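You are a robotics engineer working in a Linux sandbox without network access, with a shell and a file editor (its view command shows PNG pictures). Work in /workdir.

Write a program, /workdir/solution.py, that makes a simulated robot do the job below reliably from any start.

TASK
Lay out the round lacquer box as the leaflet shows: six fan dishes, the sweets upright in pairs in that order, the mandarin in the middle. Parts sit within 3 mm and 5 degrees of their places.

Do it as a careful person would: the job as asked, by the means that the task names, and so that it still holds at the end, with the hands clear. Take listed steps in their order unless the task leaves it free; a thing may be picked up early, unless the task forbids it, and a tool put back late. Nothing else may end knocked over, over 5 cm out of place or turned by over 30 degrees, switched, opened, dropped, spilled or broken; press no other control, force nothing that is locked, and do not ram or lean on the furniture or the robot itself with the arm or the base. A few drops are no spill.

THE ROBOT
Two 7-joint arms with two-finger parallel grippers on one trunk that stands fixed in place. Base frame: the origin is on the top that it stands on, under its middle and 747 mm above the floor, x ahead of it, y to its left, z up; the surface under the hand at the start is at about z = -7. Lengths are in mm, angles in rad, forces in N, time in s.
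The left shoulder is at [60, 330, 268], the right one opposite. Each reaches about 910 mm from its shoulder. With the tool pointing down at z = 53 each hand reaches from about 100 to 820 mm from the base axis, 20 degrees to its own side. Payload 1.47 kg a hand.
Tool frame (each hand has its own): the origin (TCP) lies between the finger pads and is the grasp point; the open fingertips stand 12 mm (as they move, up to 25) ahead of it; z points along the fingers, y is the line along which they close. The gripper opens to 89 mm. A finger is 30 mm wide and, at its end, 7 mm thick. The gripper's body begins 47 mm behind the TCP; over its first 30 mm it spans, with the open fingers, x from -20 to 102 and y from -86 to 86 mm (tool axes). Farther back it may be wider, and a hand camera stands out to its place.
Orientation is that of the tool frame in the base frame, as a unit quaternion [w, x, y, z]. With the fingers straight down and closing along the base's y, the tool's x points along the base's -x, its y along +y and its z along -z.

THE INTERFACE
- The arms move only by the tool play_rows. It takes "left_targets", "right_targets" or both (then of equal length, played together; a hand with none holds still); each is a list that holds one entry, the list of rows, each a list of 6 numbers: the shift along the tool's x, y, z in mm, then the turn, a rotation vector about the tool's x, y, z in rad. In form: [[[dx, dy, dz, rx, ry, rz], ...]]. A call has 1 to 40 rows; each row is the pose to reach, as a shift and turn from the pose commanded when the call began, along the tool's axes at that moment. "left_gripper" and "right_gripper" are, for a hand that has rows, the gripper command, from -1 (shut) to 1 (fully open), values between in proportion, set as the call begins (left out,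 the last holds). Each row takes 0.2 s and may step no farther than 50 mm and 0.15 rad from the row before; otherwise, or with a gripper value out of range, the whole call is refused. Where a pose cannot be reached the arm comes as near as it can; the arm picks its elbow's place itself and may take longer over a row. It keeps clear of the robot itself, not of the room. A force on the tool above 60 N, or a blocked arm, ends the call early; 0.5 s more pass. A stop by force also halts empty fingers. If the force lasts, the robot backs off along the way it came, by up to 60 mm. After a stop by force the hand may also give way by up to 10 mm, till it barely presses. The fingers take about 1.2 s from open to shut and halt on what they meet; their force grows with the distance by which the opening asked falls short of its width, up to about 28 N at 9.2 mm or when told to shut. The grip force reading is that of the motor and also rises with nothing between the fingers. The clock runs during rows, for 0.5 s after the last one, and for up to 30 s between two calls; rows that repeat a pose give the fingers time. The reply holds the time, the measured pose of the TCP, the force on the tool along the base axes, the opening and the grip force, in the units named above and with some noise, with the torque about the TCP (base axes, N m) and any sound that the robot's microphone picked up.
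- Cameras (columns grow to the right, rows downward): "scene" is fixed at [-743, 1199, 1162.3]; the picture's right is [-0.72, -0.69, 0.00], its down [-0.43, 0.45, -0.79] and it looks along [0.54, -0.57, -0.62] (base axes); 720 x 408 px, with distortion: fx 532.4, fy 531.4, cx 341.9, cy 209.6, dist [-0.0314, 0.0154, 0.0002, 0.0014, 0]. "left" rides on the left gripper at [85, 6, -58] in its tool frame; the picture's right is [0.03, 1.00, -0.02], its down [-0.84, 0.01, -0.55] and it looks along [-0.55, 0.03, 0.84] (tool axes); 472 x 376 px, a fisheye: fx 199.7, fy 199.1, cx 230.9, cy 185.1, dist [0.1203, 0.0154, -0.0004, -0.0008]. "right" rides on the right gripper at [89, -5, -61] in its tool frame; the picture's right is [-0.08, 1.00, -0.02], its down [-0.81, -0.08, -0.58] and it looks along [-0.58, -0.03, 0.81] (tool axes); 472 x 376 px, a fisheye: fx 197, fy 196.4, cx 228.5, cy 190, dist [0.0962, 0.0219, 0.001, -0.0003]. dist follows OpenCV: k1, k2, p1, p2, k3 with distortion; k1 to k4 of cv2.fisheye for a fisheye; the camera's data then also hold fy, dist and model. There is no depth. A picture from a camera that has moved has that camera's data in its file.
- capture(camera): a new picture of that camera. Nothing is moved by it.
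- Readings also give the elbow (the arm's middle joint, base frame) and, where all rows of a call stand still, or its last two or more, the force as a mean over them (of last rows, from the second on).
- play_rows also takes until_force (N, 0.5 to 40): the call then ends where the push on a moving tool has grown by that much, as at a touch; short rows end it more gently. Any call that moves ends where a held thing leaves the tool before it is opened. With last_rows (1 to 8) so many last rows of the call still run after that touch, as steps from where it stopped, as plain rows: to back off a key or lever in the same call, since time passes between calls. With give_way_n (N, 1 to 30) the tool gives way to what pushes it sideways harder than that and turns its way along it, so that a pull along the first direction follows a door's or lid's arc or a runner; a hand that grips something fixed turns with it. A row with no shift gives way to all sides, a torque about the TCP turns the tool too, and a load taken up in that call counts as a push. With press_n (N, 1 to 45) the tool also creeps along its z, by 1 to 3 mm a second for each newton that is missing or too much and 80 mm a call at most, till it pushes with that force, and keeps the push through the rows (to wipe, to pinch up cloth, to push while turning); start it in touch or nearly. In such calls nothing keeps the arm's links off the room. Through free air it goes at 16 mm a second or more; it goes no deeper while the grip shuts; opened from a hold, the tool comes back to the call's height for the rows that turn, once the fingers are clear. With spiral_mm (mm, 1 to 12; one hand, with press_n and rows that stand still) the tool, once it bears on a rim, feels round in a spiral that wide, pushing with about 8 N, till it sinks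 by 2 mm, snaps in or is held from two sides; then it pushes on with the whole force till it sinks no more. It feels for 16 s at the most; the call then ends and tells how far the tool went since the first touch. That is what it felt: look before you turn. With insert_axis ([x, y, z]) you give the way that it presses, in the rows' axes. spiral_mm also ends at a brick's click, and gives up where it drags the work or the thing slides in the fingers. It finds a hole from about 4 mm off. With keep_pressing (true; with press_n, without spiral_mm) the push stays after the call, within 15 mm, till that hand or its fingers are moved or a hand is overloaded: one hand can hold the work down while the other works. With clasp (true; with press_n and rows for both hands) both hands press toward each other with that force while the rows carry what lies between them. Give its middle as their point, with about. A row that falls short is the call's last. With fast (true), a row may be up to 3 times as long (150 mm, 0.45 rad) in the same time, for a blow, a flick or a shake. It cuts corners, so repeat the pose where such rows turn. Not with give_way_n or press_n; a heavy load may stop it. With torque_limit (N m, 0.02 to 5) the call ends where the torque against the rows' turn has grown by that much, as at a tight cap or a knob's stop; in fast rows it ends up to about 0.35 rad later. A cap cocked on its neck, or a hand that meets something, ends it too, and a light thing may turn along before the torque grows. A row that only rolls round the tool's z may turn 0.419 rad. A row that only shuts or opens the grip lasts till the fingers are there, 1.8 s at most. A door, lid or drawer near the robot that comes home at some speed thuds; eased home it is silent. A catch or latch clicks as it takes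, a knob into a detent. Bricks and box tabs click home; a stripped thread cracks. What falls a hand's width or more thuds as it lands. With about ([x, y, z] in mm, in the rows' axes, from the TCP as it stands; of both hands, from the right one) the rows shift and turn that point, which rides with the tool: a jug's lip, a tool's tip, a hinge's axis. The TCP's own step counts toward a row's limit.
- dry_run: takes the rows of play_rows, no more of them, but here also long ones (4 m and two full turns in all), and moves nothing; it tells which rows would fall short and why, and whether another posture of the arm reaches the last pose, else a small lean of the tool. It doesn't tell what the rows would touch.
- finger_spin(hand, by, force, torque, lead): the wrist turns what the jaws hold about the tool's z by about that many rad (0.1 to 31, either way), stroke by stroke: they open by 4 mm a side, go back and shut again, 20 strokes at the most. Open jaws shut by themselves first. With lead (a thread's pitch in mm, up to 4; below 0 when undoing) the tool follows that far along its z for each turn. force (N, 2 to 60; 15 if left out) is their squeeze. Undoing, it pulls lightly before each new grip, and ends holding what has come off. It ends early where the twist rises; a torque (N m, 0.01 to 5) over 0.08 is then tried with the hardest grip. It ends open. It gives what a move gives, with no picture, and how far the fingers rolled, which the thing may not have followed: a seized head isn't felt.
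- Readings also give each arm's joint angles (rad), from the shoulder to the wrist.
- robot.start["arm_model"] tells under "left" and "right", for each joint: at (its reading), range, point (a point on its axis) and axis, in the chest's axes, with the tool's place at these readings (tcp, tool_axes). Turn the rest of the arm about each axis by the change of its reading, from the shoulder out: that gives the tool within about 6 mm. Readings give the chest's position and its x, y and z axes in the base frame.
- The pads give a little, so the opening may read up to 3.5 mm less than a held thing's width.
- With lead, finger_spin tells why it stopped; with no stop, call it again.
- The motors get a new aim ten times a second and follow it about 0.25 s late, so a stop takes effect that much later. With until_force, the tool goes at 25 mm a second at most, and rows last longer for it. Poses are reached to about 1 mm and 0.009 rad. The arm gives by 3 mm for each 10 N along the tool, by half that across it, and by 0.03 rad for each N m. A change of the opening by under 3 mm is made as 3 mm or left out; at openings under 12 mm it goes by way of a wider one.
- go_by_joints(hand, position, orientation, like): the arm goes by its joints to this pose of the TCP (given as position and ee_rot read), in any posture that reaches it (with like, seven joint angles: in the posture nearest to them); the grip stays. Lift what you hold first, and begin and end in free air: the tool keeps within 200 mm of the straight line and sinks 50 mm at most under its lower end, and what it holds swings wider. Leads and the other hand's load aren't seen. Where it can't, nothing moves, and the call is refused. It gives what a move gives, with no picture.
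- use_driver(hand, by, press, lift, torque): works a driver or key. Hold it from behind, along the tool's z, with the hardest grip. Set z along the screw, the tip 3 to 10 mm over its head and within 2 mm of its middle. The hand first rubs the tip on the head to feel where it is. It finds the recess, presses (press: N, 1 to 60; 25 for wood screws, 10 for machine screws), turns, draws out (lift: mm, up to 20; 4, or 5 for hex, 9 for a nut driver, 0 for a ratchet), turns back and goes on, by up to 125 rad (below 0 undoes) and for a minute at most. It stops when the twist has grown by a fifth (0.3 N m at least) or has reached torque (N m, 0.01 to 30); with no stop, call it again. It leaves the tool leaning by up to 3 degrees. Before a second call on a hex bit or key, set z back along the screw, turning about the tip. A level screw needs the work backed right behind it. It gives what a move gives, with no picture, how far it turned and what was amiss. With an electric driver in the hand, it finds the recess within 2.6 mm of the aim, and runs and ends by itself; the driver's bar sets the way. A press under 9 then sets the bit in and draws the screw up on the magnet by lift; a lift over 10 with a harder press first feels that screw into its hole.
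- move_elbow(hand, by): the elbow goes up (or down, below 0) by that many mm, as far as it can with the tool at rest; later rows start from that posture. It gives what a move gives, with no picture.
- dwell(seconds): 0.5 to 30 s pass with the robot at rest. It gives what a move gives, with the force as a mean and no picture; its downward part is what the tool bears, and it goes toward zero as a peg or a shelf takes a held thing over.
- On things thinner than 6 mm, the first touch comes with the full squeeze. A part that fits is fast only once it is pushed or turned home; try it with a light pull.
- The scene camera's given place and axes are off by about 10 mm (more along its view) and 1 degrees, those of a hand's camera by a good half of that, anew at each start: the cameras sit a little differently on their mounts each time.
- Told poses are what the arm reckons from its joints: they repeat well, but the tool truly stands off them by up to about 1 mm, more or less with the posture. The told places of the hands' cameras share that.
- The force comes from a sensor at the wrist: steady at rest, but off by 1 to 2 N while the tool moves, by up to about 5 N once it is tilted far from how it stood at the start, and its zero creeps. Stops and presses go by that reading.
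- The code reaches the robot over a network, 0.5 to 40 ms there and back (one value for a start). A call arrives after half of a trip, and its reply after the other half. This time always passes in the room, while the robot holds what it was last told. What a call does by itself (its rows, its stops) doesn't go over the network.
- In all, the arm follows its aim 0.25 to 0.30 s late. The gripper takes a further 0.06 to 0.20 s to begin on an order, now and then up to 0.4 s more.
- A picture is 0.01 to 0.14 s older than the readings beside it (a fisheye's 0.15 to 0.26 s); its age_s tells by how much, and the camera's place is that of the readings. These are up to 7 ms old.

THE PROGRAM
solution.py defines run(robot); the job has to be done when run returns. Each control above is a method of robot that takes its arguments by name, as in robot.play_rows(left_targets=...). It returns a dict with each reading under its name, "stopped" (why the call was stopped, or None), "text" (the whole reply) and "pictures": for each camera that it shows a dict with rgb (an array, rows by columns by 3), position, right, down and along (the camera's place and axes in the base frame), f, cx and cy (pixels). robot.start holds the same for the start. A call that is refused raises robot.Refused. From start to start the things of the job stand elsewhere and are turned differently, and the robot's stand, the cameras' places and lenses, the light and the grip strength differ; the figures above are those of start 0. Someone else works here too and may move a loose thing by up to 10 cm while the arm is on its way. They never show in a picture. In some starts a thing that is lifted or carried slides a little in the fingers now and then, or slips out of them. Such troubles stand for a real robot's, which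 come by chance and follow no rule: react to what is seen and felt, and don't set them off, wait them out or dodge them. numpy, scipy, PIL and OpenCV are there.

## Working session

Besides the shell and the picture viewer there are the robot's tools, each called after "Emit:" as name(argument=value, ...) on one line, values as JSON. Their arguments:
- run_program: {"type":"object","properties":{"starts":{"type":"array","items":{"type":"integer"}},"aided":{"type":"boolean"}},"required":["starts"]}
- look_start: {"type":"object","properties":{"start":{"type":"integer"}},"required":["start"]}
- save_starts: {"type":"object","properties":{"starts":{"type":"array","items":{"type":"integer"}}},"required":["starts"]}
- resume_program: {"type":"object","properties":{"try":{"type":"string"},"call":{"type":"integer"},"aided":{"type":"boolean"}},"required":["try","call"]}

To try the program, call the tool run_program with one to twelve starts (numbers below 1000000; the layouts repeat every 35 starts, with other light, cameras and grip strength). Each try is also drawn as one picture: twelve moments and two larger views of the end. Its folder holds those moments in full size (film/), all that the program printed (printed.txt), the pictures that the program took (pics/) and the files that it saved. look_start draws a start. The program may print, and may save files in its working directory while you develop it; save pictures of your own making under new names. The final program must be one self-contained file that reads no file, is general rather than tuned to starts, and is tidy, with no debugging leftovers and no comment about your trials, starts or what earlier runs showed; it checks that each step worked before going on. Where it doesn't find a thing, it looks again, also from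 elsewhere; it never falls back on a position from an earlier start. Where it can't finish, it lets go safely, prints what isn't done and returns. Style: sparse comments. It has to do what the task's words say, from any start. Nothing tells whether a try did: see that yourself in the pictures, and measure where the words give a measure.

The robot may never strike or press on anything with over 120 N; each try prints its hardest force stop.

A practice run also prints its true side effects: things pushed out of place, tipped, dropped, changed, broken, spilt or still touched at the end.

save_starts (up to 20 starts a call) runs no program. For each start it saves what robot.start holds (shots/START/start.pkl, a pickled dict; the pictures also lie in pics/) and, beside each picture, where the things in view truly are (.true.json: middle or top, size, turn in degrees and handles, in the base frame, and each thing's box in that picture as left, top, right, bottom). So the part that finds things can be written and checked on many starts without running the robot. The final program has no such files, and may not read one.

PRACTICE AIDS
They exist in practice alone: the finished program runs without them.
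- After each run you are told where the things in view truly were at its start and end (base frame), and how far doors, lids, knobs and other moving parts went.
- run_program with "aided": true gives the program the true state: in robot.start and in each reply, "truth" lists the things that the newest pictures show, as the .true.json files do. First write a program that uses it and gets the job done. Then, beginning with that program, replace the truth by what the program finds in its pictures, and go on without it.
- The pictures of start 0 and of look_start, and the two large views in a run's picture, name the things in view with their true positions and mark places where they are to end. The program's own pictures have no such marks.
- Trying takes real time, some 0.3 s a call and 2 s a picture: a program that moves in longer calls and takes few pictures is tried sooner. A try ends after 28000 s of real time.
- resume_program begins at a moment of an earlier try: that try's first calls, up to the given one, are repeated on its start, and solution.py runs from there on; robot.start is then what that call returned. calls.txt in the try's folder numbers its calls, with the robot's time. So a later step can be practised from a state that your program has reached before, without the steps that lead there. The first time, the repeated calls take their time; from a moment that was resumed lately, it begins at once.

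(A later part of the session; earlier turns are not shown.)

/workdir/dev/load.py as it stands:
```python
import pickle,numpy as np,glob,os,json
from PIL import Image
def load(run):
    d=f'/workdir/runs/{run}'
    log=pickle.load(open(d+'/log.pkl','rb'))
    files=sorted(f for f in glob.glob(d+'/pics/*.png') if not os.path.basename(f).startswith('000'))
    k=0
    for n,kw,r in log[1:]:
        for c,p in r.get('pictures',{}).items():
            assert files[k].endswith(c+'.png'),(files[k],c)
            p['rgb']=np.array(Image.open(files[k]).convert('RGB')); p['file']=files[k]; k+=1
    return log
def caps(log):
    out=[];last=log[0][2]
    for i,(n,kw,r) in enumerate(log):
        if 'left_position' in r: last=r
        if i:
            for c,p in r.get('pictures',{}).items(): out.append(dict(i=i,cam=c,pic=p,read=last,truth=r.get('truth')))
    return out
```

```bash
cd /workdir && cat src/f_*.py src/g_*.py
```

```text
class Scene:
    """What is known of the table: the box, the parts of the set, and the room around them."""

    def __init__(self):
        self.box = self.room = self.tray = None
        self.white = np.array([-0.15, 0.2])
        self.things = []

    def placed(self, key):
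        return next((thing for thing in self.things if thing.place == key), None)

    def loose(self, kind):
        return [thing for thing in self.things if thing.kind == kind and thing.place is None]

    def dishes_in_box(self):
        return [thing for thing in self.things if thing.kind == "dish" and thing.place is not None]

    def unseen(self, kinds):
        """One entry for each part of these kinds whose whereabouts are not known."""
        known = [thing.kind for thing in self.things]
        return [kind for kind in kinds for _ in range(len(PLACES[kind]) - known.count(kind))]

    def parts(self, near, without=None, reach=190):
        return [thing for thing in self.things if thing is not without and span(thing.at - near) < reach]

    def bodies(self, near, without=None, reach=190):
        return [body for body in (self.box, self.tray) if body] + self.parts(near, without, reach)

    def tray_gap(self, points):
        return self.tray.level_gap(points) if self.tray else np.full(points.shape[:-1], 999.0)

    def set_gap(self, points, without=None):
        """Level distance from the box and the parts."""
        gap = span(points - self.box.at) - BOX_RADIUS * self.box.scale
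        for thing in self.things:
            if thing is not without:
                gap = np.minimum(gap, thing.distance(points * [1, 1, 0] + (thing.at[2] + 2) * UP))
        return gap

    def covered(self, points, margin=0.0):
        return np.min([self.set_gap(points), self.tray_gap(points), stand_gap(points * [1, 1, 0])], 0) < margin

    def floor(self, at):
        """The height at which a round thing stands at this place."""
        height = TRAY_FLOOR if self.tray_gap(at) < 0 else 0.0
        if span(at - self.box.at) < BOX_RADIUS * self.box.scale:
            height = BOX_FLOOR + DISH_FLOOR * (span(at - self.box.at) > DISH_INNER * self.box.scale)
        return height * self.box.scale

    def target(self, key):
        """A part in its place. A sweet's place lies halfway between what the box and its dish say."""
        target = self.box.place(key)
        dish = self.placed(key[:1]) if len(key) == 2 else None
        if dish:
            cell = self.box.place(key[:1])
            by_dish = dish.at + turned(target.at - cell.at, dish.yaw - cell.yaw)
            target.at[:2] = (target.at + by_dish)[:2] / 2
        return target

    def move_box(self, box):
        for thing in self.things:
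            if span(thing.at - self.box.at) < BOX_RADIUS * box.scale:
                thing.at = box.at + turned(thing.at - self.box.at, box.yaw - self.box.yaw)
                thing.yaw += box.yaw - self.box.yaw
        self.box = box

    def track_box(self, views, held=()):
        """Fit the box anew; False if it is not about where it was."""
        box, share = fit_box(views, self.box, self.dishes_in_box(), self.parts(self.box.at) + list(held))
        if share > 0.55:
            self.move_box(box)
        return share > 0.55

    def locate_box(self, views):
        """Fit the box, also if it has been moved; its cells keep their numbers."""
        at = find_box(views, self.box.scale)
        if at is not None and span(at - self.box.at) < 8 and self.track_box(views):
            return True
        self.move_box(replace(self.box, at=self.box.at if at is None else at))
        self.move_box(fit_box(views, self.box, self.dishes_in_box(), (), (10, 6, 4))[0])
        self.move_box(replace(self.box, yaw=box_yaw(views, self.box, self.dishes_in_box())))
        return self.track_box(views)

    def track(self, views, thing):
        """Fit a part anew; False if it is not about where it was."""
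        past = self.bodies(thing.at, thing, 130)
        if thing.kind == "dish":
            fitted, share = fit_dish(views, thing, past, (3, 2) if thing.place else (8, 5, 3, 2.5))
            found = share > 0.65
        else:
            fitted, share = fit_round(views, thing, past)
            found = share > 0.5 and colour_misfit(views, fitted, self.white) < 5
        if found:
            thing.at, thing.yaw = fitted.at, fitted.yaw
        return found

    def detect(self, views, kind, around, reach):
        """Forget the loose parts like `kind` around a place, and find them there afresh."""
        kinds, scale = SWEETS if kind in SWEETS else (kind,), self.box.scale
        self.things = [thing for thing in self.things
                       if thing.place is not None or thing.kind not in kinds or span(thing.at - around) > reach]
        kept = [thing.at for thing in self.things if kind == "dish" or thing.kind != "dish"]

        def wanted(points):
            apart = np.min([span(points - at) for at in kept] + [stand_gap(points + 20 * UP) + 15], 0)
            return (span(points - around) < reach + 10) & (apart > 22) & (self.room.gap(points + 140 * UP) > 0)

        missing = self.unseen(kinds)
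        if not missing:
            return
        if kind == "dish":
            found = find_dishes(views, scale, self.covered, wanted)[:len(missing)]
        else:
            spots = find_rounds(views, missing, scale, around, reach + 40, self.floor, wanted)
            if len(missing) > 6 and len(spots) > 6:
                self.white = np.median([colours_of(views, fits[0])[1, :2] for fits in spots[:10]], 0)
            found = name_rounds(views, spots, self.white)
        for thing in found:
            self.things.append(thing)
            thing.place = next((key for key in PLACES[thing.kind] if span(self.target(key).at - thing.at) < 8), None)


TILTS = (0.0, 0.2, 0.35, 0.5, 0.65, 0.85)
HOVER, CARRY = 60.0, 47.0
COST_LIMIT = 14.0


@dataclass(frozen=True, eq=False)
class Grasp:
    """How a part sits in the hand: its foot from the TCP and its yaw, both against the tool's yaw."""
    tilt: float
    offset: np.ndarray
    turn: float
    width: float
    tight: float
    loose: float
    cost: float

    def poses(self, hand, at, yaws):
        return hand.poses(at - turned(self.offset, yaws), yaws, self.tilt)

    def held(self, thing, tcp, yaw):
        return replace(thing, at=tcp + turned(self.offset, yaw), yaw=yaw + self.turn)


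@dataclass(eq=False)
class Move:
    cost: float
    hand: Hand
    thing: Thing
    grasp: Grasp
    opening: float
    pick: np.ndarray
    target: Thing
    put: np.ndarray


def round_grasps(thing):
    shape = thing.shape
    width = shape.width * thing.scale
    tight, loose = width - shape.squeeze, width + (8 if shape is MANDARIN else 1)
    for tilt in TILTS:
        for along in (-9,) if tilt > 0.3 else (0,) if shape is MANDARIN else (-7, 0, 7):
            offset = tool_axes(0, tilt) @ [along, 0, tip_ahead(tight) - 4] - thing.scale * shape.grip_height * UP
            yield Grasp(tilt, offset, 0.0, width, tight, loose, 2 * tilt + 10 * excess(tilt - 0.6) + abs(along) / 25)


def dish_grasps(dish, to_box):
    """Across the dish, or else by one wall; on the way to the box, only by what will stand above it."""
    scale, deep = dish.scale, 9.0 if to_box else 13.0
    holds = [([-1.1, 0, DISH_HEIGHT], 0.0, 60.7, deep, 0.0)]
    holds += [(RIM_POINTS[k], bearing(RIM_NORMALS[k]), 5.0, depth, 3.5 if to_box else 2.0)
              for k, depth in ((7, deep), (15, deep), (23, deep), (54, 12.0), (73, 12.0))]
    for point, closing, width, depth, cost in holds:
        for tilt in TILTS:
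            slope = max(np.tan(tilt), 1e-6)
            to_middle = (scale * depth * slope - min(30 * np.cos(tilt), scale * depth / slope)) / 2
            on_rim = tool_axes(0, tilt) @ [-15, 0, tip_ahead(scale * width - 2)] + [to_middle, 0, scale * depth]
            for turn in (np.pi / 2 - closing, -np.pi / 2 - closing):
                yield Grasp(tilt, on_rim - scale * turned(point, turn), turn, scale * width, scale * width - 10,
                            scale * width + 7, cost + 3 * tilt + 15 * excess(slope - depth / 30))


def shortfall(gaps, wanted, leeway):
    return (excess(wanted - gaps.min(-1)) / leeway) ** 2


def stretch(hand, at):
    """How far a place is outside the ring in which a hand can take any roll."""
    return excess(np.abs(span(at - hand.base) - 440) - 190) / 15


def finger_points(opening):
    return np.concatenate(gripper_parts(opening)[:2])


class Planner:
    """Chooses hand, grasp, place and route by one cost: strain on the arm and nearness to anything."""

    def __init__(self, scene, hands):
        self.scene, self.hands = scene, hands
        self.failed = []

    def risk(self, hand, poses, opening, bodies=()):
        bulk = hand.carried(poses, hand_bulk(opening))
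        return (hand.strain(poses) + shortfall(stand_gap(bulk, hand.side), 16, 6) + shortfall(bulk[..., 2], 25, 4)
                + shortfall(nearest_gap(bodies, bulk, 10.0), 10, 3) + shortfall(self.scene.room.gap(bulk), 20, 9))

    def finger_risk(self, hand, poses, opening, bodies, wanted, leeway):
        fingers = hand.carried(poses, finger_points(opening))
        return shortfall(np.minimum(nearest_gap(bodies, fingers, wanted), stand_gap(fingers)), wanted, leeway)

    @staticmethod
    def misgiving(hand, poses, failed, breadth=1.0):
        """A cost for poses like those that have already failed."""
        return sum(weight * np.exp(-(((poses - pose) / [20, 20, 60, 0.3, 0.1] / breadth) ** 2).sum(-1))
                   for other, pose, weight in failed if other is hand)

    def route(self, hand, start, goal, opening, level, load=None, without=None):
        """Waypoints to a goal, at least as high as `level`, turning where there is room to."""
        a, b = hand.to_polar(start), hand.to_polar(goal)
        routes = []
        for lift in (0, 35, 80, 160, 230):
            up, over = (at_height(end, max(end[2], min(level + lift, HIGH))) for end in (a, b))
            routes.append([up, up, over, over])
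            for share in (0.0, 0.5, 1.0):
                radius, azimuth = a[:2] + share * (b[:2] - a[:2])
                for via in (np.clip(radius, 280, 560), 260, 380, 500):
                    routes.append([up, np.r_[via, azimuth, up[2:]], np.r_[via, azimuth, over[2:]], over])
        routes = hand.from_polar(np.array([[a, *route, b] for route in routes]))
        points = finger_points(opening)[::8] if load is None else load
        bodies = self.scene.bodies(start[:3], without, 2000)
        lengths = hand.effort(routes[:, :-1], routes[:, 1:]).sum(1) / 20
        lengths += excess(routes[:, 1, 2] - level) / (300 if load is None else 80)

        def risk(poses):
            low = hand.carried(poses, points)
            gaps = np.minimum(nearest_gap(bodies, low, 5.0), stand_gap(low, hand.side) - 5)
            return self.risk(hand, poses, opening) + shortfall(gaps, 5, 1.5) + shortfall(self.scene.room.gap(low), 10, 6)

        at_ends = risk(np.array([start, goal]))
        best, choice = np.inf, 0
        for index in np.argsort(lengths, kind="stable"):
            if lengths[index] < best:
                poses = hand.between(routes[index, :-1], routes[index, 1:], np.linspace(0, 1, 13)[1:]).reshape(-1, 5)
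                excused = [cost * (span(poses - end) < 25) for cost, end in zip(at_ends, (start, goal))]
                cost = lengths[index] + excess(risk(poses) - np.maximum(*excused)).max()
                best, choice = min((best, choice), (cost, index))
        return list(routes[choice, 1:])

    def carry_route(self, hand, thing, grasp, start, put):
        level = CARRY * thing.scale - grasp.offset[2]
        outline = RIM_POINTS[::3] * [1, 1, 0] if thing.kind == "dish" else thing.shape.radius * CIRCLE[::6]
        load = (grasp.offset + thing.scale * turned(outline, grasp.turn)) @ tool_axes(0, grasp.tilt)
        start = at_height(start, max(level, start[2]))
        return [start] + self.route(hand, start, at_height(put, level), grasp.width, level, load, thing)

    def stands(self, hand, ideal):
        """Poses beside some ideal ones from which to take a picture, and their costs."""
        shifts = np.concatenate([np.zeros((1, 3))] + [reach * CIRCLE[::9] for reach in (35, 80, 140, 210)])
        poses = ideal[:, None] + np.pad(shifts, ((0, 0), (0, 2)))
        costs = self.risk(hand, poses, FULLY_OPEN) + stretch(hand, poses[..., :3]) / 4 + span(shifts) / 60
        return poses.reshape(-1, 5), costs.ravel()

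    def viewpoints(self, hand, at, height, turn):
        """Poses from which the hand's camera looks down on a place, and their costs."""
        yaws = turn + np.linspace(0, 2 * np.pi, 12, endpoint=False)
        return self.stands(hand, hand.poses(at * [1, 1, 0] + height * UP - tool_axes(yaws, 0.3) @ hand.mount[0], yaws, 0.3))

    def picks(self, hand, thing, grasp, yaws):
        """The poses at which a part can be taken, with the best opening for each and its cost."""
        poses, bodies = grasp.poses(hand, thing.at, yaws), self.scene.bodies(thing.at, thing)
        openings = grasp.width + np.array([14, 8, 3])
        costs = np.array([self.finger_risk(hand, poses, opening, bodies, wanted, 1.2) + cost
                          for opening, wanted, cost in zip(openings, (3.0, 2.5, 0.5), (0, 0.4, 4))])
        cost = costs.min(0) + self.risk(hand, poses, openings[0], bodies) + self.misgiving(hand, poses, self.failed)
        return poses, openings[costs.argmin(0)], cost

    def puts(self, hand, thing, grasp, target):
        """The poses at which a part can be set down, and their costs."""
        bodies = self.scene.bodies(target.at, thing)
        yaws, inward = np.radians(np.arange(0, 360, 30)), np.zeros(12)
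        if target.place and thing.kind == "dish":
            yaws, inward = np.array([target.yaw - grasp.turn]), np.zeros(1)
        elif target.place:
            askew, flip, inward = lattice(np.radians(np.arange(-25, 26, 5)), [-1, 1], [0, 0.6, 1.2]).reshape(-1, 3).T
            yaws = target.yaw + flip * np.pi / 2 + askew
        poses = grasp.poses(hand, target.at - inward[:, None] * unit(target.yaw), yaws)
        cost = self.risk(hand, poses, grasp.loose, bodies) + self.misgiving(hand, poses, self.failed) + 0.7 * inward ** 2
        return poses, cost + self.finger_risk(hand, poses, grasp.loose, bodies, 1.0, 0.8)

    def spare_places(self, thing, targets):
        """Free spots, on the table or for a sweet on the tray, from where some hand can go on to the box."""
        scene, spots = self.scene, level_grid(0, step=12).reshape(-1, 3)
        room = {"dish": 75, "mandarin": 50}.get(thing.kind, 30)
        if thing.kind in SWEETS:
            gaps = np.where(scene.tray_gap(spots) < -30, scene.set_gap(spots, thing), 0)
        else:
            gaps = np.min([scene.set_gap(spots, thing), scene.tray_gap(spots), stand_gap(spots), scene.room.gap(spots)], 0)

        onward = np.min([stretch(hand, spots) + min(stretch(hand, target.at) for target in targets)
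                         for hand in self.hands], 0)
        costs = onward + excess(room - gaps) + span(spots - thing.at) / 200 + 99 * (span(spots - thing.at) < 25)
        places = []
        while len(places) < 5 and gaps[costs.argmin()] > room - 6:
            spot = spots[costs.argmin()]
            places.append(replace(thing, at=spot + scene.floor(spot) * UP, place=None))
            costs[span(spots - spot) < 50] = np.inf
        return places

    def moves(self, things, targets):
        """Ways to bring one of the parts to one of the targets."""
        moves = []
        for hand, thing in product(self.hands, things):
            is_dish = thing.kind == "dish"
            for grasp in dish_grasps(thing, targets[0].place) if is_dish else round_grasps(thing):
                yaws = np.array([thing.yaw - grasp.turn]) if is_dish else np.radians(np.arange(0, 360, 7.5))
                yaws = yaws[hand.strain(grasp.poses(hand, thing.at, yaws)) < COST_LIMIT]
                if not len(yaws) or grasp.cost > COST_LIMIT:
                    continue
                picks, openings, pick_costs = self.picks(hand, thing, grasp, yaws)
                pick_costs += grasp.cost + hand.effort(hand.pose, picks) / 150 + span(thing.at - hand.base) / 1500
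                for target in targets if pick_costs.min() < COST_LIMIT else []:
                    puts, put_costs = self.puts(hand, thing, grasp, target)
                    costs = pick_costs[:, None] + put_costs + hand.effort(picks[:, None], puts) / 80
                    moves += [Move(costs[k].min(), hand, thing, grasp, openings[k], picks[k], target, puts[costs[k].argmin()])
                              for k in np.argsort(costs.min(1))[:8]]
        return [move for move in moves if move.cost < COST_LIMIT]

    def plan(self, things, targets):
        """Moves to a target and, where these are all awkward, to a handier spot first."""
        awkward = [min(stretch(hand, target.at) for hand in self.hands) for target in targets]
        if max(awkward) > 3:
            targets = [targets[np.argmax(awkward)]]
        moves = self.moves(things, targets)
        for thing in things if min((move.cost for move in moves), default=np.inf) > 5 else []:
            for spare in self.spare_places(thing, targets):
                onward = min((move.cost for move in self.moves([spare], targets)), default=COST_LIMIT)
                moves += [replace(move, cost=move.cost + onward + 1) for move in self.moves([thing], [spare])]
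        return moves

    def approach(self, hand, goal):
        return self.route(hand, hand.pose, goal, hand.opening, min(goal[2], 90)) if self.scene.room else [goal]

    def whole_way(self, move):
        carry = self.carry_route(move.hand, move.thing, move.grasp, move.pick, move.put)
        return self.approach(move.hand, raised(move.pick, HOVER)) + [move.pick] + carry + [move.put]
```

```bash
cd /workdir && cat src/h_*.py
```

```text
ATTEMPTS = 12


class Job:
    def __init__(self, robot):
        self.robot = robot
        self.troubles = Trouble, robot.Refused
        self.hands = [Hand(robot, "right"), Hand(robot, "left")]
        self.scene = Scene()
        self.planner = Planner(self.scene, self.hands)
        self.hand = self.hands[0]
        self.holding = None
        self.last_seen = {}

    def use(self, hand):
        """Only one hand works at a time; the other waits out of the way."""
        if hand is not self.hand:
            self.go(self.hand.rest)
        self.hand = hand

    def go(self, goal):
        self.hand.follow(self.planner.approach(self.hand, goal))

    def open_to(self, opening):
        if abs(opening - self.hand.opening) > 2:
            self.hand.open_to(opening)

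    # Looking

    def look_from(self, poses, costs):
        """A picture from the cheapest of these poses that the hand reaches."""
        hand, refused = self.hand, []
        for _ in range(10):
            pose = poses[np.argmin(costs + self.planner.misgiving(hand, poses, refused, 3.0))]
            if hand.out_of_reach(self.planner.approach(hand, pose) + [raised(pose, 15)]) is None:
                self.go(pose)
                self.open_to(FULLY_OPEN)
                return hand.look()
            refused.append((hand, pose, 4.0))
        raise Trouble("no viewpoint is in reach")

    def inspect(self, at, height, turn=0.0):
        """Two pictures from over a place, with the wrist rolled in between."""
        options = {hand: self.planner.viewpoints(hand, at, height, turn) for hand in self.hands}
        self.use(min(options, key=lambda hand: np.sort(options[hand][1])[:6].mean() + 0.5 * (hand is not self.hand)))
        poses, costs = options[self.hand]
        return [self.look_from(poses, costs + weight * np.abs(np.abs(poses[:, 3] - self.hand.pose[3]) - apart))
                for apart, weight in ((0.0, 0.1), (2.0, 2.0))]

    def survey(self, turn):
        """Pictures of the whole table from high up."""
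        views = []
        for hand in self.hands:
            self.use(hand)
            self.go(hand.rest)
            self.open_to(FULLY_OPEN)
            for outward, radius in ((0.1 + turn, 400), (-0.85 + turn, 400), (-1.1 + turn, 240), (1.1, 400)):
                hand.follow([hand.overhead(outward, radius)])
                views.append(hand.look())
        return views

    def calibrate(self, hand):
        """Find how the hand's camera sits by looking at the box all round, and the table's height by touch."""
        self.use(hand)
        box = self.scene.box
        views = [self.look_from(*self.planner.stands(hand, np.array([[*box.at[:2], *stand]])))
                 for stand in ((180, 2.8, 0.25), (100, 0.8, 0), (100, 2.3, 0), (100, 3.9, 0), (100, 5.5, 0), (170, 4.6, 0.3))]
        for scale in (1.0, 1.06, 0.94):
            at = find_box(views, scale)
            error, box, _ = fit_mount(views, np.zeros(6), Box(box.at if at is None else at, -np.pi / 2, scale), 6, (18, 12, 8, 4))
            box.yaw = box_yaw(views, box)
            error, box, share = fit_mount(views, error, box, 6, (3, 2))
            if share > 0.7:
                break
        else:
            raise Trouble("the box could not be measured")
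        hand.table = self.feel_table(box)
        hand.mount_error, box, _ = fit_mount(views, error, replace(box, at=box.at * [1, 1, 0]), 0.02, (3, 2, 2))
        self.scene.box = replace(box, yaw=wrapped(box.yaw + np.pi / 2, SIXTH) - np.pi / 2)

    def feel_table(self, box):
        """The table's height in the base frame, from a light touch on the floor of the box."""
        hand, opening = self.hand, 16.0
        reach = BOX_FLOOR * box.scale + tip_ahead(opening)
        places = [box.place(key) for key in PLACES["mandarin"] + PLACES["dish"]]
        poses = np.array([[*place.at + tip_ahead(opening) * UP, np.pi, 0] for place in places])
        for touch in poses[np.argsort(self.planner.risk(hand, poses, opening) + (np.arange(7) > 0))]:
            if hand.out_of_reach(self.planner.approach(hand, raised(touch, 70)) + [raised(touch, -6)]) is None:
                break
        else:
            return self.hands[0].table
        self.go(raised(touch, 70))
        self.open_to(opening)
        hand.follow([raised(touch, 26)])
        if hand.lower(raised(touch, 4), 3.0) < 2:
            hand.lower(raised(touch, -6), 0.6)
        table = hand.position[2] - reach
        hand.follow([raised(touch, 70)])
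        if abs(table - hand.table - box.at[2]) > 4.5:
            raise Trouble("the box was not felt where it was seen")
        return table

    def prepare(self, attempt):
        scene, views = self.scene, self.survey(0.07 * attempt)
        at = find_box(views)
        if at is None:
            raise Trouble("the box was not found")
        scene.box, scene.tray, scene.things = Box(at, -np.pi / 2, 1.0), None, []
        for hand in self.hands:
            hand.wood = wood_chroma([view for view in views if view.hand is hand], scene.box)
        scene.tray = find_tray(views, scene.box)
        scene.room = Room(views, scene.covered)
        self.hands.sort(key=lambda hand: span(at - hand.base))
        for hand in self.hands:
            self.calibrate(hand)
        for view in views:
            view.correct(view.hand.mount_error)
        self.map_table(views if span(scene.box.at - at) < 15 else self.survey(0.0))

    def find_box(self, at, turn=0.0):
        if not self.scene.locate_box(self.inspect(at, 210, turn)):
            raise Trouble("the box was lost from sight")

    def map_table(self, views, turn=0.0):
        """Find the tray, all loose parts and the room around them."""
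        scene, at = self.scene, find_box(views, self.scene.box.scale)
        if at is not None and span(at - scene.box.at) > 15:
            self.find_box(at, turn)
        scene.tray = find_tray(views, scene.box) or scene.tray
        if scene.tray is None:
            raise Trouble("the tray was not found")
        for kind in ("dish", "mandarin"):
            scene.detect(views, kind, scene.box.at, 650)
        scene.room = Room(views, scene.covered)
        scene.detect(self.inspect(scene.tray.at, 240, turn), SWEETS[0], scene.tray.at, 170)

    def search(self, kind, attempt):
        """Look for a part where it was last seen, then over the whole table."""
        scene, unseen = self.scene, self.scene.unseen([kind])
        if kind in self.last_seen:
            at = self.last_seen.pop(kind)
            scene.detect(self.inspect(at, 220 + 5 * attempt, attempt), kind, at, 150)
        if scene.unseen([kind]) == unseen:
            views = self.survey(0.07 * (attempt % 4))
            self.map_table(views, attempt)
            if scene.unseen([kind]) == unseen:
                scene.detect(views, kind, scene.box.at, 800)

    def lose(self, thing, at):
        self.scene.things.remove(thing)
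        self.last_seen[thing.kind] = at

    # Moving things

    def choose(self, moves):
        """The cheapest of the moves that the arm can make."""
        refused = []
        for _ in range(min(len(moves), 16)):
            move = min(moves, key=lambda m: m.cost + np.sum(self.planner.misgiving(m.hand, np.array([m.pick, m.put]), refused)))
            moves.remove(move)
            self.use(move.hand)
            short = move.hand.out_of_reach(self.planner.whole_way(move))
            if short is None:
                return move
            refused.append((move.hand, min((move.pick, move.put), key=lambda pose: span(pose - short)), 6.0))
        self.go(self.hand.rest)
        for hand in self.hands:
            hand.straighten()
        raise Trouble("no grasp is in reach")

    def take(self, move):
        """Look at the part and grip it. False if the move has to be planned anew."""
        scene, hand, thing, grasp = self.scene, move.hand, move.thing, move.grasp
        self.go(raised(move.pick, HOVER))
        self.open_to(move.opening)
        views, was = [hand.look()], replace(thing)
        if not scene.track(views, thing):
            self.lose(thing, thing.at)
            self.planner.failed.append((hand, move.pick, 1.0))
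            raise Trouble(f"the {thing.kind} is not where it was")
        for other in scene.parts(thing.at, thing, 75):
            scene.track(views, other)
        yaw = hand.yaw(move.pick) + thing.yaw - was.yaw
        (pick,), (opening,), (cost,) = self.planner.picks(hand, thing, grasp, np.array([yaw]))
        if span(thing.at - was.at) > 8 or abs(pick[3] - move.pick[3]) > 0.2 or cost > move.cost + 2:
            return False
        hand.follow([raised(pick, 30)], 15.0)
        self.open_to(opening)
        if hand.lower(pick, 2.5) > 2:
            self.planner.failed.append((hand, pick, 5.0))
            raise Trouble(f"the fingers met something beside the {thing.kind}")
        hand.open_to(grasp.tight)
        astray = turned(pick[:3] + hand.table * UP - hand.position, -yaw) * [1, 0, 1]
        self.holding = replace(move, pick=pick, grasp=replace(grasp, offset=grasp.offset + astray))
        if not hand.grips or thing.kind == "dish" and not -4.5 < hand.opening - grasp.width < 3:
            self.planner.failed.append((hand, pick, 3.0))
            raise Trouble(f"the {thing.kind} is not squarely in the fingers")
        return True

    def in_hand(self, view, thing, grasp):
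        """The part as it now sits between the fingers, and the grasp that goes with it."""
        yaw = bearing(view.tool_axes[:, 1]) - np.pi / 2
        held = grasp.held(thing, view.tool, yaw)
        if thing.kind == "dish":
            seen, share = fit_dish([view], held)
            slid = share < 0.6 or span(seen.at - held.at) > 1.8 or abs(seen.yaw - held.yaw) > 0.045
            if slid:
                seen, share = fit_dish([view], held, reaches=(9, 6, 3.5, 2.5), height_spread=1.0)
        else:
            seen, share = fit_round([view], held)
            seen.at = held.at + unit(yaw) * (unit(yaw) @ (seen.at - held.at))
            slid = span(seen.at - held.at) > 2.5
        trust = (share > 0.5) * (1.0 if slid else 0.3)
        grasp = replace(grasp, offset=grasp.offset + trust * turned(seen.at - held.at, -yaw),
                        turn=grasp.turn + trust * (seen.yaw - held.yaw))
        return grasp.held(thing, view.tool, yaw), grasp

    def make_sure_held(self):
        if not self.hand.grips:
            raise Trouble(f"the {self.holding.thing.kind} has slipped out")

    def carry(self, move):
        """Bring the part over its target. Returns the move as it now has to end."""
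        scene, planner, hand, thing = self.scene, self.planner, move.hand, move.thing
        hand.follow(planner.carry_route(hand, thing, move.grasp, hand.pose, move.put), 30.0)
        self.make_sure_held()
        view, target = hand.look(), move.target
        held, grasp = self.in_hand(view, thing, move.grasp)
        if target.place is not None:
            if not scene.track_box([view], [held]):
                self.last_seen["box"] = scene.box.at
                planner.failed.append((hand, move.put, 1.0))
                raise Trouble("the box is not where it was")
            target = scene.target(target.place)
        puts, costs = planner.puts(hand, thing, grasp, target)
        return replace(move, grasp=grasp, target=target, put=puts[np.argmin(costs + 10 * (puts[:, 3] - move.put[3]) ** 2)])

    def seat_dish(self, move):
        """Lower a dish into its cell, trying a little aside where it catches on an edge."""
        hand = self.hand
        if hand.lower(raised(move.put, 16), 3.0) > 2:
            raise Trouble("something is in the way of the dish")
        for aside in ([0, 0], [0, 1.1], [0, -1.1], [1.3, 0], [-1.3, 0], [1.3, 1.1], [-1.3, -1.1], [1.3, -1.1], [-1.3, 1.1]):
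            self.make_sure_held()
            goal = move.put + np.r_[turned(np.r_[aside, 0], move.target.yaw), 0, 0]
            if any(aside):
                hand.follow([at_height(hand.pose, goal[2] + 16), raised(goal, 16)], 15.0)
            if hand.lower(raised(goal, -1.5), 1.5) < 4.5:
                return move.grasp
        raise Trouble("the dish does not go into its cell")

    def stand_round(self, move):
        """Stand a sweet or the mandarin on its floor, and shift it if it has slid in the fingers."""
        hand, thing, grasp, put = self.hand, move.thing, move.grasp, move.put
        foot = grasp.held(thing, put[:3], hand.yaw(put)).at
        above = hand.lower(raised(put, -0.4), 2.0)
        for _ in range(2):
            self.make_sure_held()
            held, grasp = self.in_hand(hand.look(), thing, grasp)
            if above < 2.5 and span(held.at - foot) < 0.9:
                break
            put = grasp.poses(hand, foot, hand.yaw(put))
            hand.follow([raised(hand.pose, 2), raised(put, above + 2)], 5.0)
            above = hand.lower(raised(put, -0.4), 2.0)
        if above > 6:
            raise Trouble(f"something is in the way of the {thing.kind}")
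        return grasp

    def set_down(self, move):
        hand, thing = move.hand, move.thing
        hand.follow([at_height(move.put, hand.pose[2])], 15.0)
        grasp = self.seat_dish(move) if thing.kind == "dish" else self.stand_round(move)
        hand.open_to(grasp.loose)
        self.holding, left = None, grasp.held(thing, hand.pose[:3], hand.yaw(hand.pose))
        thing.at, thing.yaw, thing.place = np.r_[left.at[:2], move.target.at[2]], left.yaw, move.target.place
        hand.move(raised(hand.pose, 14), 4.0)
        hand.follow([raised(move.put, HOVER)])

    def check(self, thing):
        """Measure a part that has been set down, and look more closely if it seems off."""
        scene = self.scene
        self.open_to(FULLY_OPEN if thing.kind == "dish" else thing.shape.width * thing.scale + 14)
        views = [self.hand.look()]
        scene.track_box(views)
        if not scene.track(views, thing) or self.miss(thing.place) > 1.8:
            views += self.inspect(thing.at, 160)
            scene.track_box(views)
            if not scene.track(views, thing):
                self.lose(thing, thing.at)

    def miss(self, key):
        """How far the part at a place is off, in mm; a dish's turn counts 3 mm to 5 degrees."""
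        thing, target = self.scene.placed(key), self.scene.target(key)
        if thing is None:
            return np.inf
        turn = np.degrees(abs(wrapped(thing.yaw - target.yaw))) if thing.kind == "dish" else 0
        return max(span(thing.at - target.at), 0.6 * turn)

    def let_go(self):
        """Put whatever is held back where it came from, or else down, and draw the hand up."""
        hand, move, self.holding = self.hand, self.holding, None
        if move and hand.grips:
            with suppress(*self.troubles):
                if span(hand.pose - move.pick) > 3:
                    hand.follow(self.planner.carry_route(hand, move.thing, move.grasp, hand.pose, move.pick), 30.0)
        if move and hand.grips:
            hand.lower(at_height(hand.pose, move.pick[2] - 0.5), 2.5)
        if move and (not hand.grips or np.linalg.norm((hand.pose - move.pick)[:3]) > 5):
            self.lose(move.thing, hand.pose[:3])
        if move:
            hand.open_to(max(move.grasp.loose, hand.opening + 5))
        hand.move(at_height(hand.pose, max(hand.pose[2], 90)), 15.0)

    def wrong(self, kind, tolerance):
        return [key for key in PLACES[kind] if self.miss(key) > tolerance]

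    def step(self, kind, keys, attempt):
        """One move towards having parts of this kind at these places."""
        scene = self.scene
        askew = [scene.placed(key) for key in keys if scene.placed(key)][:1]
        if "box" in self.last_seen:
            self.find_box(self.last_seen["box"], attempt)
            del self.last_seen["box"]
        if kind in self.last_seen or not askew and not scene.loose(kind):
            return self.search(kind, attempt)
        things, keys = (askew, [askew[0].place]) if askew else (scene.loose(kind), keys)
        move = self.choose(self.planner.plan(things, [scene.target(key) for key in keys]))
        if self.take(move):
            self.set_down(self.carry(self.holding))
            if move.thing.place is not None:
                self.check(move.thing)

    def fill(self, kind, count, tolerance):
        """Work until so many places of this kind hold their part."""
        for attempt in range(ATTEMPTS):
            keys = self.wrong(kind, tolerance + 0.15 * attempt if attempt < ATTEMPTS / 2 else 8)
            if len(PLACES[kind]) - len(keys) >= count:
                return
            try:
                self.step(kind, keys, attempt)
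            except self.troubles as trouble:
                print(f"Trying again: {trouble}")
                self.let_go()
        raise Trouble(f"a {kind} could not be placed")

    def lay_out(self):
        for hand in self.hands:
            hand.follow([at_height(hand.pose, HIGH), hand.rest])
        for attempt in range(5):
            try:
                self.prepare(attempt)
                break
            except self.troubles as trouble:
                print(f"Looking again: {trouble}")
                self.let_go()
        else:
            raise Trouble("the set was not found")
        for kind, keys in PLACES.items():
            for count in range(len(keys)):
                self.fill(kind, count + 1, 2.4)
        views = self.inspect(self.scene.box.at, 190)
        self.scene.locate_box(views)
        for thing in self.scene.things:
            self.scene.track(views, thing)


def run(robot):
    job = Job(robot)
    try:
        job.lay_out()
    except job.troubles as trouble:
        print(f"Giving up: {trouble}")
    with suppress(*job.troubles):
        job.let_go()
        job.go(job.hand.rest)
    for kind, keys in PLACES.items():
        wrong = job.wrong(kind, 3.0) if job.scene.box else keys
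        if wrong:
            print(f"Not done: {kind}, {len(wrong)} of {len(keys)} not in place")
```

```bash
cd /workdir && cat dev/rec.py dev/dump.py dev/off.py; cat mk nt; ls
```

```text
# ---- development recorder (not part of the final program) ----
import pickle as _pickle, traceback as _tb, time as _time
np.set_printoptions(precision=1, suppress=True, linewidth=200)
_NOTES = []
class _Rec:
    def __init__(s, robot):
        s._r = robot; s.start = robot.start; s.Refused = robot.Refused; s.log = [('start', {}, robot.start)]; s.pics = 0; s.real = 0
    def __getattr__(s, name):
        f = getattr(s._r, name)
        def call(**k):
            t = _time.time()
            try: r = f(**k)
            except s._r.Refused as e:
                s.log.append((name, k, {'refused': str(e)})); raise
            s.real += _time.time() - t
            s.pics += len(r.get('pictures', {})); s.log.append((name, k, r)); return r
        return call
def _note(*a): _NOTES.append(f'{len(_REC.log)-1}/p{_REC.pics} ' + ' '.join(f'{x:.2f}' if isinstance(x, float) else str(x) for x in a))
def _true(kind, at, hand):
    T = next((r['truth'] for n, k, r in _REC.log[::-1] if n == 'capture' and r.get('truth')), [])
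    T = [t for t in T if kind.split()[0] in t['name'] and 'centre' in t]
    if not T: return None
    t = min(T, key=lambda t: span(np.array(t['centre']) - at)); p = np.r_[t['centre'][:2], t['foot_top_z'][0] - hand.table]; y = np.radians(t['yaw'])
    if kind == 'dish': y += np.pi / 2; p = p + 2.85 * t['size'][0] / 106.4 * unit(y)
    return p, y, t['tilt']
def _err(th, hand):
    kind = getattr(th, 'kind', 'lacquer'); t = _true(kind, th.at, hand)
    if t is None or kind != 'lacquer' and span(t[0] - th.at) > 25: return ''
    y = f' {np.degrees(wrapped(th.yaw - t[1], SIXTH if kind == "lacquer" else 2 * np.pi)):.1f}deg' if kind in ('dish', 'lacquer') else ''
    return f'E{th.at - t[0]}{y}' + (f' TILT{t[2]}' if t[2] else '')
def _wrap(owner, name, after):
    f = owner[name] if isinstance(owner, dict) else getattr(owner, name)
    def g(*a, **k):
        r = f(*a, **k); after(r, *a, **k); return r
    owner.__setitem__(name, g) if isinstance(owner, dict) else setattr(owner, name, g)
_S = {}
_wrap(globals(), 'fit_outline', lambda r, *a, **k: _S.update(share=float(r[1])))
_wrap(globals(), 'fit_dish', lambda r, *a, **k: _S.update(col='', fit=r[0]))
_wrap(globals(), 'fit_round', lambda r, *a, **k: _S.update(fit=replace(r[0])))
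_wrap(globals(), 'colour_misfit', lambda r, *a, **k: _S.update(col=float(r)))
_wrap(globals(), 'fit_mount', lambda r, v, *a, **k: _note('mount', v[0].hand.name, r[0][:3], np.degrees(r[0][3:]), _err(r[1], v[0].hand), f's{r[1].scale:.4f}', float(r[2]), 'table', float(v[0].hand.table)))
_wrap(Scene, 'track', lambda r, s, v, t: _note(' track', t.kind[:5], bool(r), _S['share'], _S['col'], _err(t, v[0].hand)))
_wrap(Scene, 'track_box', lambda r, s, v, *a: _note(' box', bool(r), _S['share'], _err(s.box, v[0].hand)))
_wrap(Scene, 'detect', lambda r, s, v, kind, *a: _note('detect', kind, a, 'unseen', ''.join(k[0] for k in s.unseen(PLACES)), [f'{t.kind[0]}{t.belief:.2f}{_err(t, v[0].hand) or t.at}' for t in s.things if t.place is None and (t.kind == kind or kind in SWEETS and t.kind in SWEETS)]))
def _inh(r, s, v, t, g):
    yaw = bearing(v.tool_axes[:, 1]) - np.pi / 2; x = g.held(t, v.tool, yaw); tr = _true(t.kind, x.at, v.hand)
    _note(' in_hand', _S['share'], 'fit', turned(_S['fit'].at - x.at, -yaw), 'true', tr and span(tr[0] - x.at) < 20 and turned(tr[0] - x.at, -yaw), _err(r[0], v.hand))
_wrap(Job, 'in_hand', _inh)
_wrap(Hand, 'lower', lambda r, h, *a: _note(' lower', float(r), h.force, _REC.log[-1][2]['stopped'] and _REC.log[-1][2]['stopped'][:30]))
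_wrap(Hand, 'move', lambda r, h, *a, **k: r and not k and _note(' STOP', r, h.force))
_wrap(Hand, 'out_of_reach', lambda r, h, p: r is not None and _note(' dry', r, _REC.log[-1][2]['text'][:150]))
_wrap(Hand, 'open_to', lambda r, h, o: h.grips and _note(' grip', float(o), h.opening, _REC.log[-1][2][h.name + '_finger_force'], h.force))
_wrap(Job, 'choose', lambda m, *a: _note('PLAN', m.thing.kind, m.hand.name, float(m.cost), m.pick, m.target.place, m.put, m.grasp.offset, float(m.opening - m.grasp.width)))
_wrap(Job, 'check', lambda r, s, t: _note(' MISS', t.kind[:5], t.place, round(float(s.miss(t.place)), 1)))
_JOB = []
_wrap(Job, '__init__', lambda r, s, robot: _JOB.insert(0, s))
def _score():
    J = _JOB[0]; S = J.scene; b = _true('lacquer', S.box.at, J.hand); out = []
    B = b and Box(b[0], S.box.yaw + wrapped(b[1] - S.box.yaw, SIXTH), S.box.scale)
    for kind, keys in PLACES.items():
        out.append(kind[0])
        for key in keys:
            t = B and _true(kind, B.place(key).at, J.hand); e = t and span(t[0] - B.place(key).at)
            out.append(f'{J.miss(key):.1f}' + (f'/{e:.1f}' + (f'T{t[2]}' if t[2] else '') if t and e < 25 else ''))
    return ' '.join(out)
_print = print
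def print(*a): _note('PRINT', *a); _print(*a)
_run = run
def run(robot):
    global _REC
    _REC = rec = _Rec(robot); t = _time.time(); _NOTES.clear()
    try: _run(rec)
    except Exception:
        print(_tb.format_exc()[-900:])
    finally:
        try: _print(_score())
        except Exception: _print(_tb.format_exc()[-300:])
        _print(f'calls {len(rec.log)} pics {rec.pics} real {_time.time() - t:.0f} s, robot {rec.real:.0f} s')
        if type(robot).__name__ != 'Replay':
            for n, k, r in rec.log[1:]:
                for p in r.get('pictures', {}).values(): p['rgb'] = None
            _pickle.dump(rec.log, open('log.pkl', 'wb')); open('notes.txt', 'w').write('\n'.join(_NOTES) + '\n')
# dump.py RUN : replays the run's own solution.py and stores what the fits were given
import sys,pickle,copy,types,re
sys.path.insert(0,'/workdir/dev'); from load import *
name=sys.argv[1]
exec(compile(open(f'/workdir/runs/{name}/solution.py').read(),'sol','exec'))
src=open('/workdir/dev/replay.py').read()
exec(src[src.index('class End'):src.index("if __name__")])
D=dict(hand=[],track=[],box=[],detect=[],grip=[])
def d(t): return None if t is None else dict(vars(t),cls=type(t).__name__,at=t.at.copy())
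ix=lambda V:[VIEWS.index(v) for v in V]
def before(owner,n,fn):
    f=getattr(owner,n)
    def g(*a,**k):
        e=fn(*a,**k); r=f(*a,**k); e and e(r); return r
    setattr(owner,n,g)
def tr(s,V,t,*a):
    e=dict(v=ix(V),was=d(t),past=[d(b) for b in s.bodies(t.at,t,130)],true=_true(t.kind,t.at,V[0].hand),white=s.white,box=d(s.box),id=id(t)); D['track'].append(e)
    return lambda r:e.update(now=d(t),ok=r)
def bx(s,V,held=()):
    e=dict(v=ix(V),was=d(s.box),things=[d(b) for b in s.bodies(s.box.at) if isinstance(b,Thing)],held=[d(h) for h in held],true=_true('lacquer',s.box.at,V[0].hand)); D['box'].append(e)
    return lambda r:e.update(now=d(s.box),ok=r)
def ih(s,v,t,g,*a):
    x=g.held(t,v.tool,bearing(v.tool_axes[:,1])-np.pi/2)
    e=dict(v=ix([v]),was=d(x),grasp=vars(g),grip=D['grip'][-1],past=[d(b) for b in s.scene.bodies(x.at,t,130)],true=_true(t.kind,x.at,v.hand),white=s.scene.white); D['hand'].append(e)
    return lambda r:e.update(now=d(r))
def dt(s,V,kind,around,reach): D['detect'].append(dict(v=ix(V),kind=kind,around=around,reach=reach,box=d(s.box),things=[d(t) for t in s.things],white=s.white))
def op(h,o):
    m=_JOB[0].holding
    if m and o==m.grasp.tight: return lambda r:D['grip'].append(dict(tcp=h.position-h.table*UP,axes=h.axes,thing=d(m.thing),width=h.opening,force=_REC.log[-1][2][h.name+'_finger_force']))
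before(Scene,'track',tr); before(Scene,'track_box',bx); before(Job,'in_hand',ih); before(Scene,'detect',dt); before(Hand,'open_to',op)
_wrap(Hand,'look',lambda r,h:setattr(r,'i',_REC._r.i))
_print=lambda *a:0
J=replay(name)
D['views']=[dict(i=v.i,hand=v.hand.name,opening=v.opening) for v in VIEWS]
D['hands']={h.name:{k:getattr(h,k) for k in('name','mount','mount_error','table','wood','base','side')} for h in J.hands}
pickle.dump(D,open(f'/workdir/data/{name}.pkl','wb')); sys.stdout.write(f"{name} {len(VIEWS)} views {len(D['track'])} tracks\n")
# offline harness: loads src modules and builds Views from logs
import sys,glob,pickle,types; sys.path.insert(0,'/workdir/dev')
from load import *
from PIL import Image
for _f in sorted(glob.glob('/workdir/src/*.py')): exec(compile(open(_f).read(),_f,'exec'),globals())
np.set_printoptions(precision=2,suppress=True,linewidth=190)
def fakehand(start,name):
    q=start[name+'_ee_rot']; R=Rotation.from_quat([*q[1:],q[0]]).as_matrix(); p,A=camera_place(start['pictures'][name])
    return types.SimpleNamespace(name=name,mount=(R.T@(p-start[name+'_position']),R.T@A),mount_error=np.zeros(6),opening=88.7,base=np.array([60,330 if name=='left' else -330,0.]),wood=np.zeros(2),table=-5.0)
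def views(run,cal=None):
    L=load(run); H={n:fakehand(L[0][2],n) for n in('left','right')}; V=[]
    if cal:
        for n in H: H[n].mount_error=np.array(cal.get(n,np.zeros(6)))
    for c in caps(L):
        if c['cam']=='scene': continue
        h=H[c['cam']]; h.opening=c['read'][c['cam']+'_width']; v=View(c['pic'],h); v.truth=c['truth']; v.i=c['i']; v.read=c['read']; V.append(v)
    return L,H,V
def tile(ims,path='/workdir/tmp/b.png',cols=4,scale=1):
    ims=[np.ascontiguousarray(np.clip(i if i.ndim==3 else np.dstack([i]*3),0,255).astype(np.uint8)) for i in ims]
    if scale!=1: ims=[cv2.resize(i,None,fx=scale,fy=scale,interpolation=cv2.INTER_AREA if scale<1 else cv2.INTER_CUBIC) for i in ims]
    Hh=max(i.shape[0] for i in ims);W=max(i.shape[1] for i in ims)
    ims=[np.pad(i,((0,Hh-i.shape[0]),(0,W-i.shape[1]),(0,0))) for i in ims]
    while len(ims)%cols: ims.append(ims[0]*0)
    Image.fromarray(np.vstack([np.hstack(ims[i:i+cols]) for i in range(0,len(ims),cols)])).save(path)
def cal011(s):
    c=pickle.load(open('/workdir/tmp/cal.pkl','rb')); return {n:c[s,n][:6] for n in('left','right') if (s,n) in c}
def setup011(s):
    c=pickle.load(open('/workdir/tmp/cal2.pkl','rb')); L,H,V=views(f'011_start{s}',{n:c[s,n][:6] for n in('left','right') if (s,n) in c})
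    x=c.get((s,'left'),c[s,'right']); B=Box(x[6:9],x[9],x[10])
    for n in H: H[n].wood=wood_chroma([v for v in V if v.hand.name==n],B)
    S=[v for n in H for v in [w for w in V if w.hand.name==n][:3]]
    return L,H,V,S,B
def truths(V,key):
    out=[]
    for v in V:
        for t in v.truth or []:
            if any(k in t['name'] for k in key) and 'centre' in t and not any(o['name']==t['name'] and np.hypot(*(np.array(o['centre'])-t['centre'])[:2])<5 for o in out): out.append(t)
    return out
def dish_truth(t):
    s=t['size'][0]/106.4; yaw=np.radians(t['yaw']+90); return Thing('dish',np.r_[t['centre'][:2],t['foot_top_z'][0]]+(DISH_MIDDLE-79.3)*s*unit(yaw),yaw)
def obj(d):
    if d is None: return None
    d=dict(d); return globals()[d.pop('cls')](**d)
def dataset(name):
    D=pickle.load(open(f'/workdir/data/{name}.pkl','rb')); L=load(name); H={n:types.SimpleNamespace(**h) for n,h in D['hands'].items()}; V=[]
    for v in D['views']:
        h=H[v['hand']]; h.opening=v['opening']; r=L[v['i']][2]; w=View(r['pictures'][h.name],h); w.truth=r.get('truth'); w.i=v['i']; V.append(w)
    for k in('hand','track','box','detect'):
        for e in D[k]:
            e['n']=e['v'][0]+1; e['v']=[V[i] for i in e['v']]
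            for f in('was','now','box'):
                if f in e: e[f]=obj(e[f])
            for f in('past','things','held'):
                if f in e: e[f]=[obj(x) for x in e[f]]
        D[k]=[types.SimpleNamespace(**e) for e in D[k]]
    D['views']=V; D['log']=L; D['hands']=H
    return types.SimpleNamespace(**D)
def overlay(v,pts,crop=None,zoom=3,colors=((0,255,0),(255,0,255),(0,200,255)),mask=True):
    im=v.rgb*(0.6+0.4*v.unhidden[...,None]) if mask else v.rgb
    im=cv2.resize(im,None,fx=zoom,fy=zoom,interpolation=cv2.INTER_CUBIC); P=[]
    for p,c in zip(pts,colors):
        q=(v.pixels(p)+0.5)*zoom-0.5; P.append(q)
        for x,y in q: cv2.circle(im,(int(round(x)),int(round(y))),1,c,-1)
    if crop:
        c=(P[0].min(0)+P[0].max(0))/2; w,h=crop if isinstance(crop,tuple) else (crop,crop)
        im=cv2.getRectSubPix(np.clip(im,0,255).astype(np.uint8),(w,h),(float(c[0]),float(c[1])))
    return im
def sil(t,v): return t.at+silhouette(t,v)[0] if t.kind!='dish' else t.at+t.scale*turned(RIM_POINTS,t.yaw)
#!/bin/bash
cd /workdir; if [ "$1" = final ]; then cat src/*.py > solution.py; else cat src/*.py dev/rec.py $1 > solution.py; fi; python -c "import solution" && wc -l solution.py
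#!/bin/bash
# nt RUN FROM TO : notes between two calls, shortened
awk -F/ -v a=${2:-0} -v b=${3:-99999} '$1+0>=a && $1+0<=b && $1+0>0' runs/$1/notes.txt | sed -E 's/stopped in row ([0-9]+) \((left|right) hand\):?/stop\1/; s/ +/ /g; s/\[ /[/g; s/ \]/]/g' | cut -c1-${W:-170}
data
dev
mk
nt
pics
runs
shots
solution.py
src
start0
tmp
```

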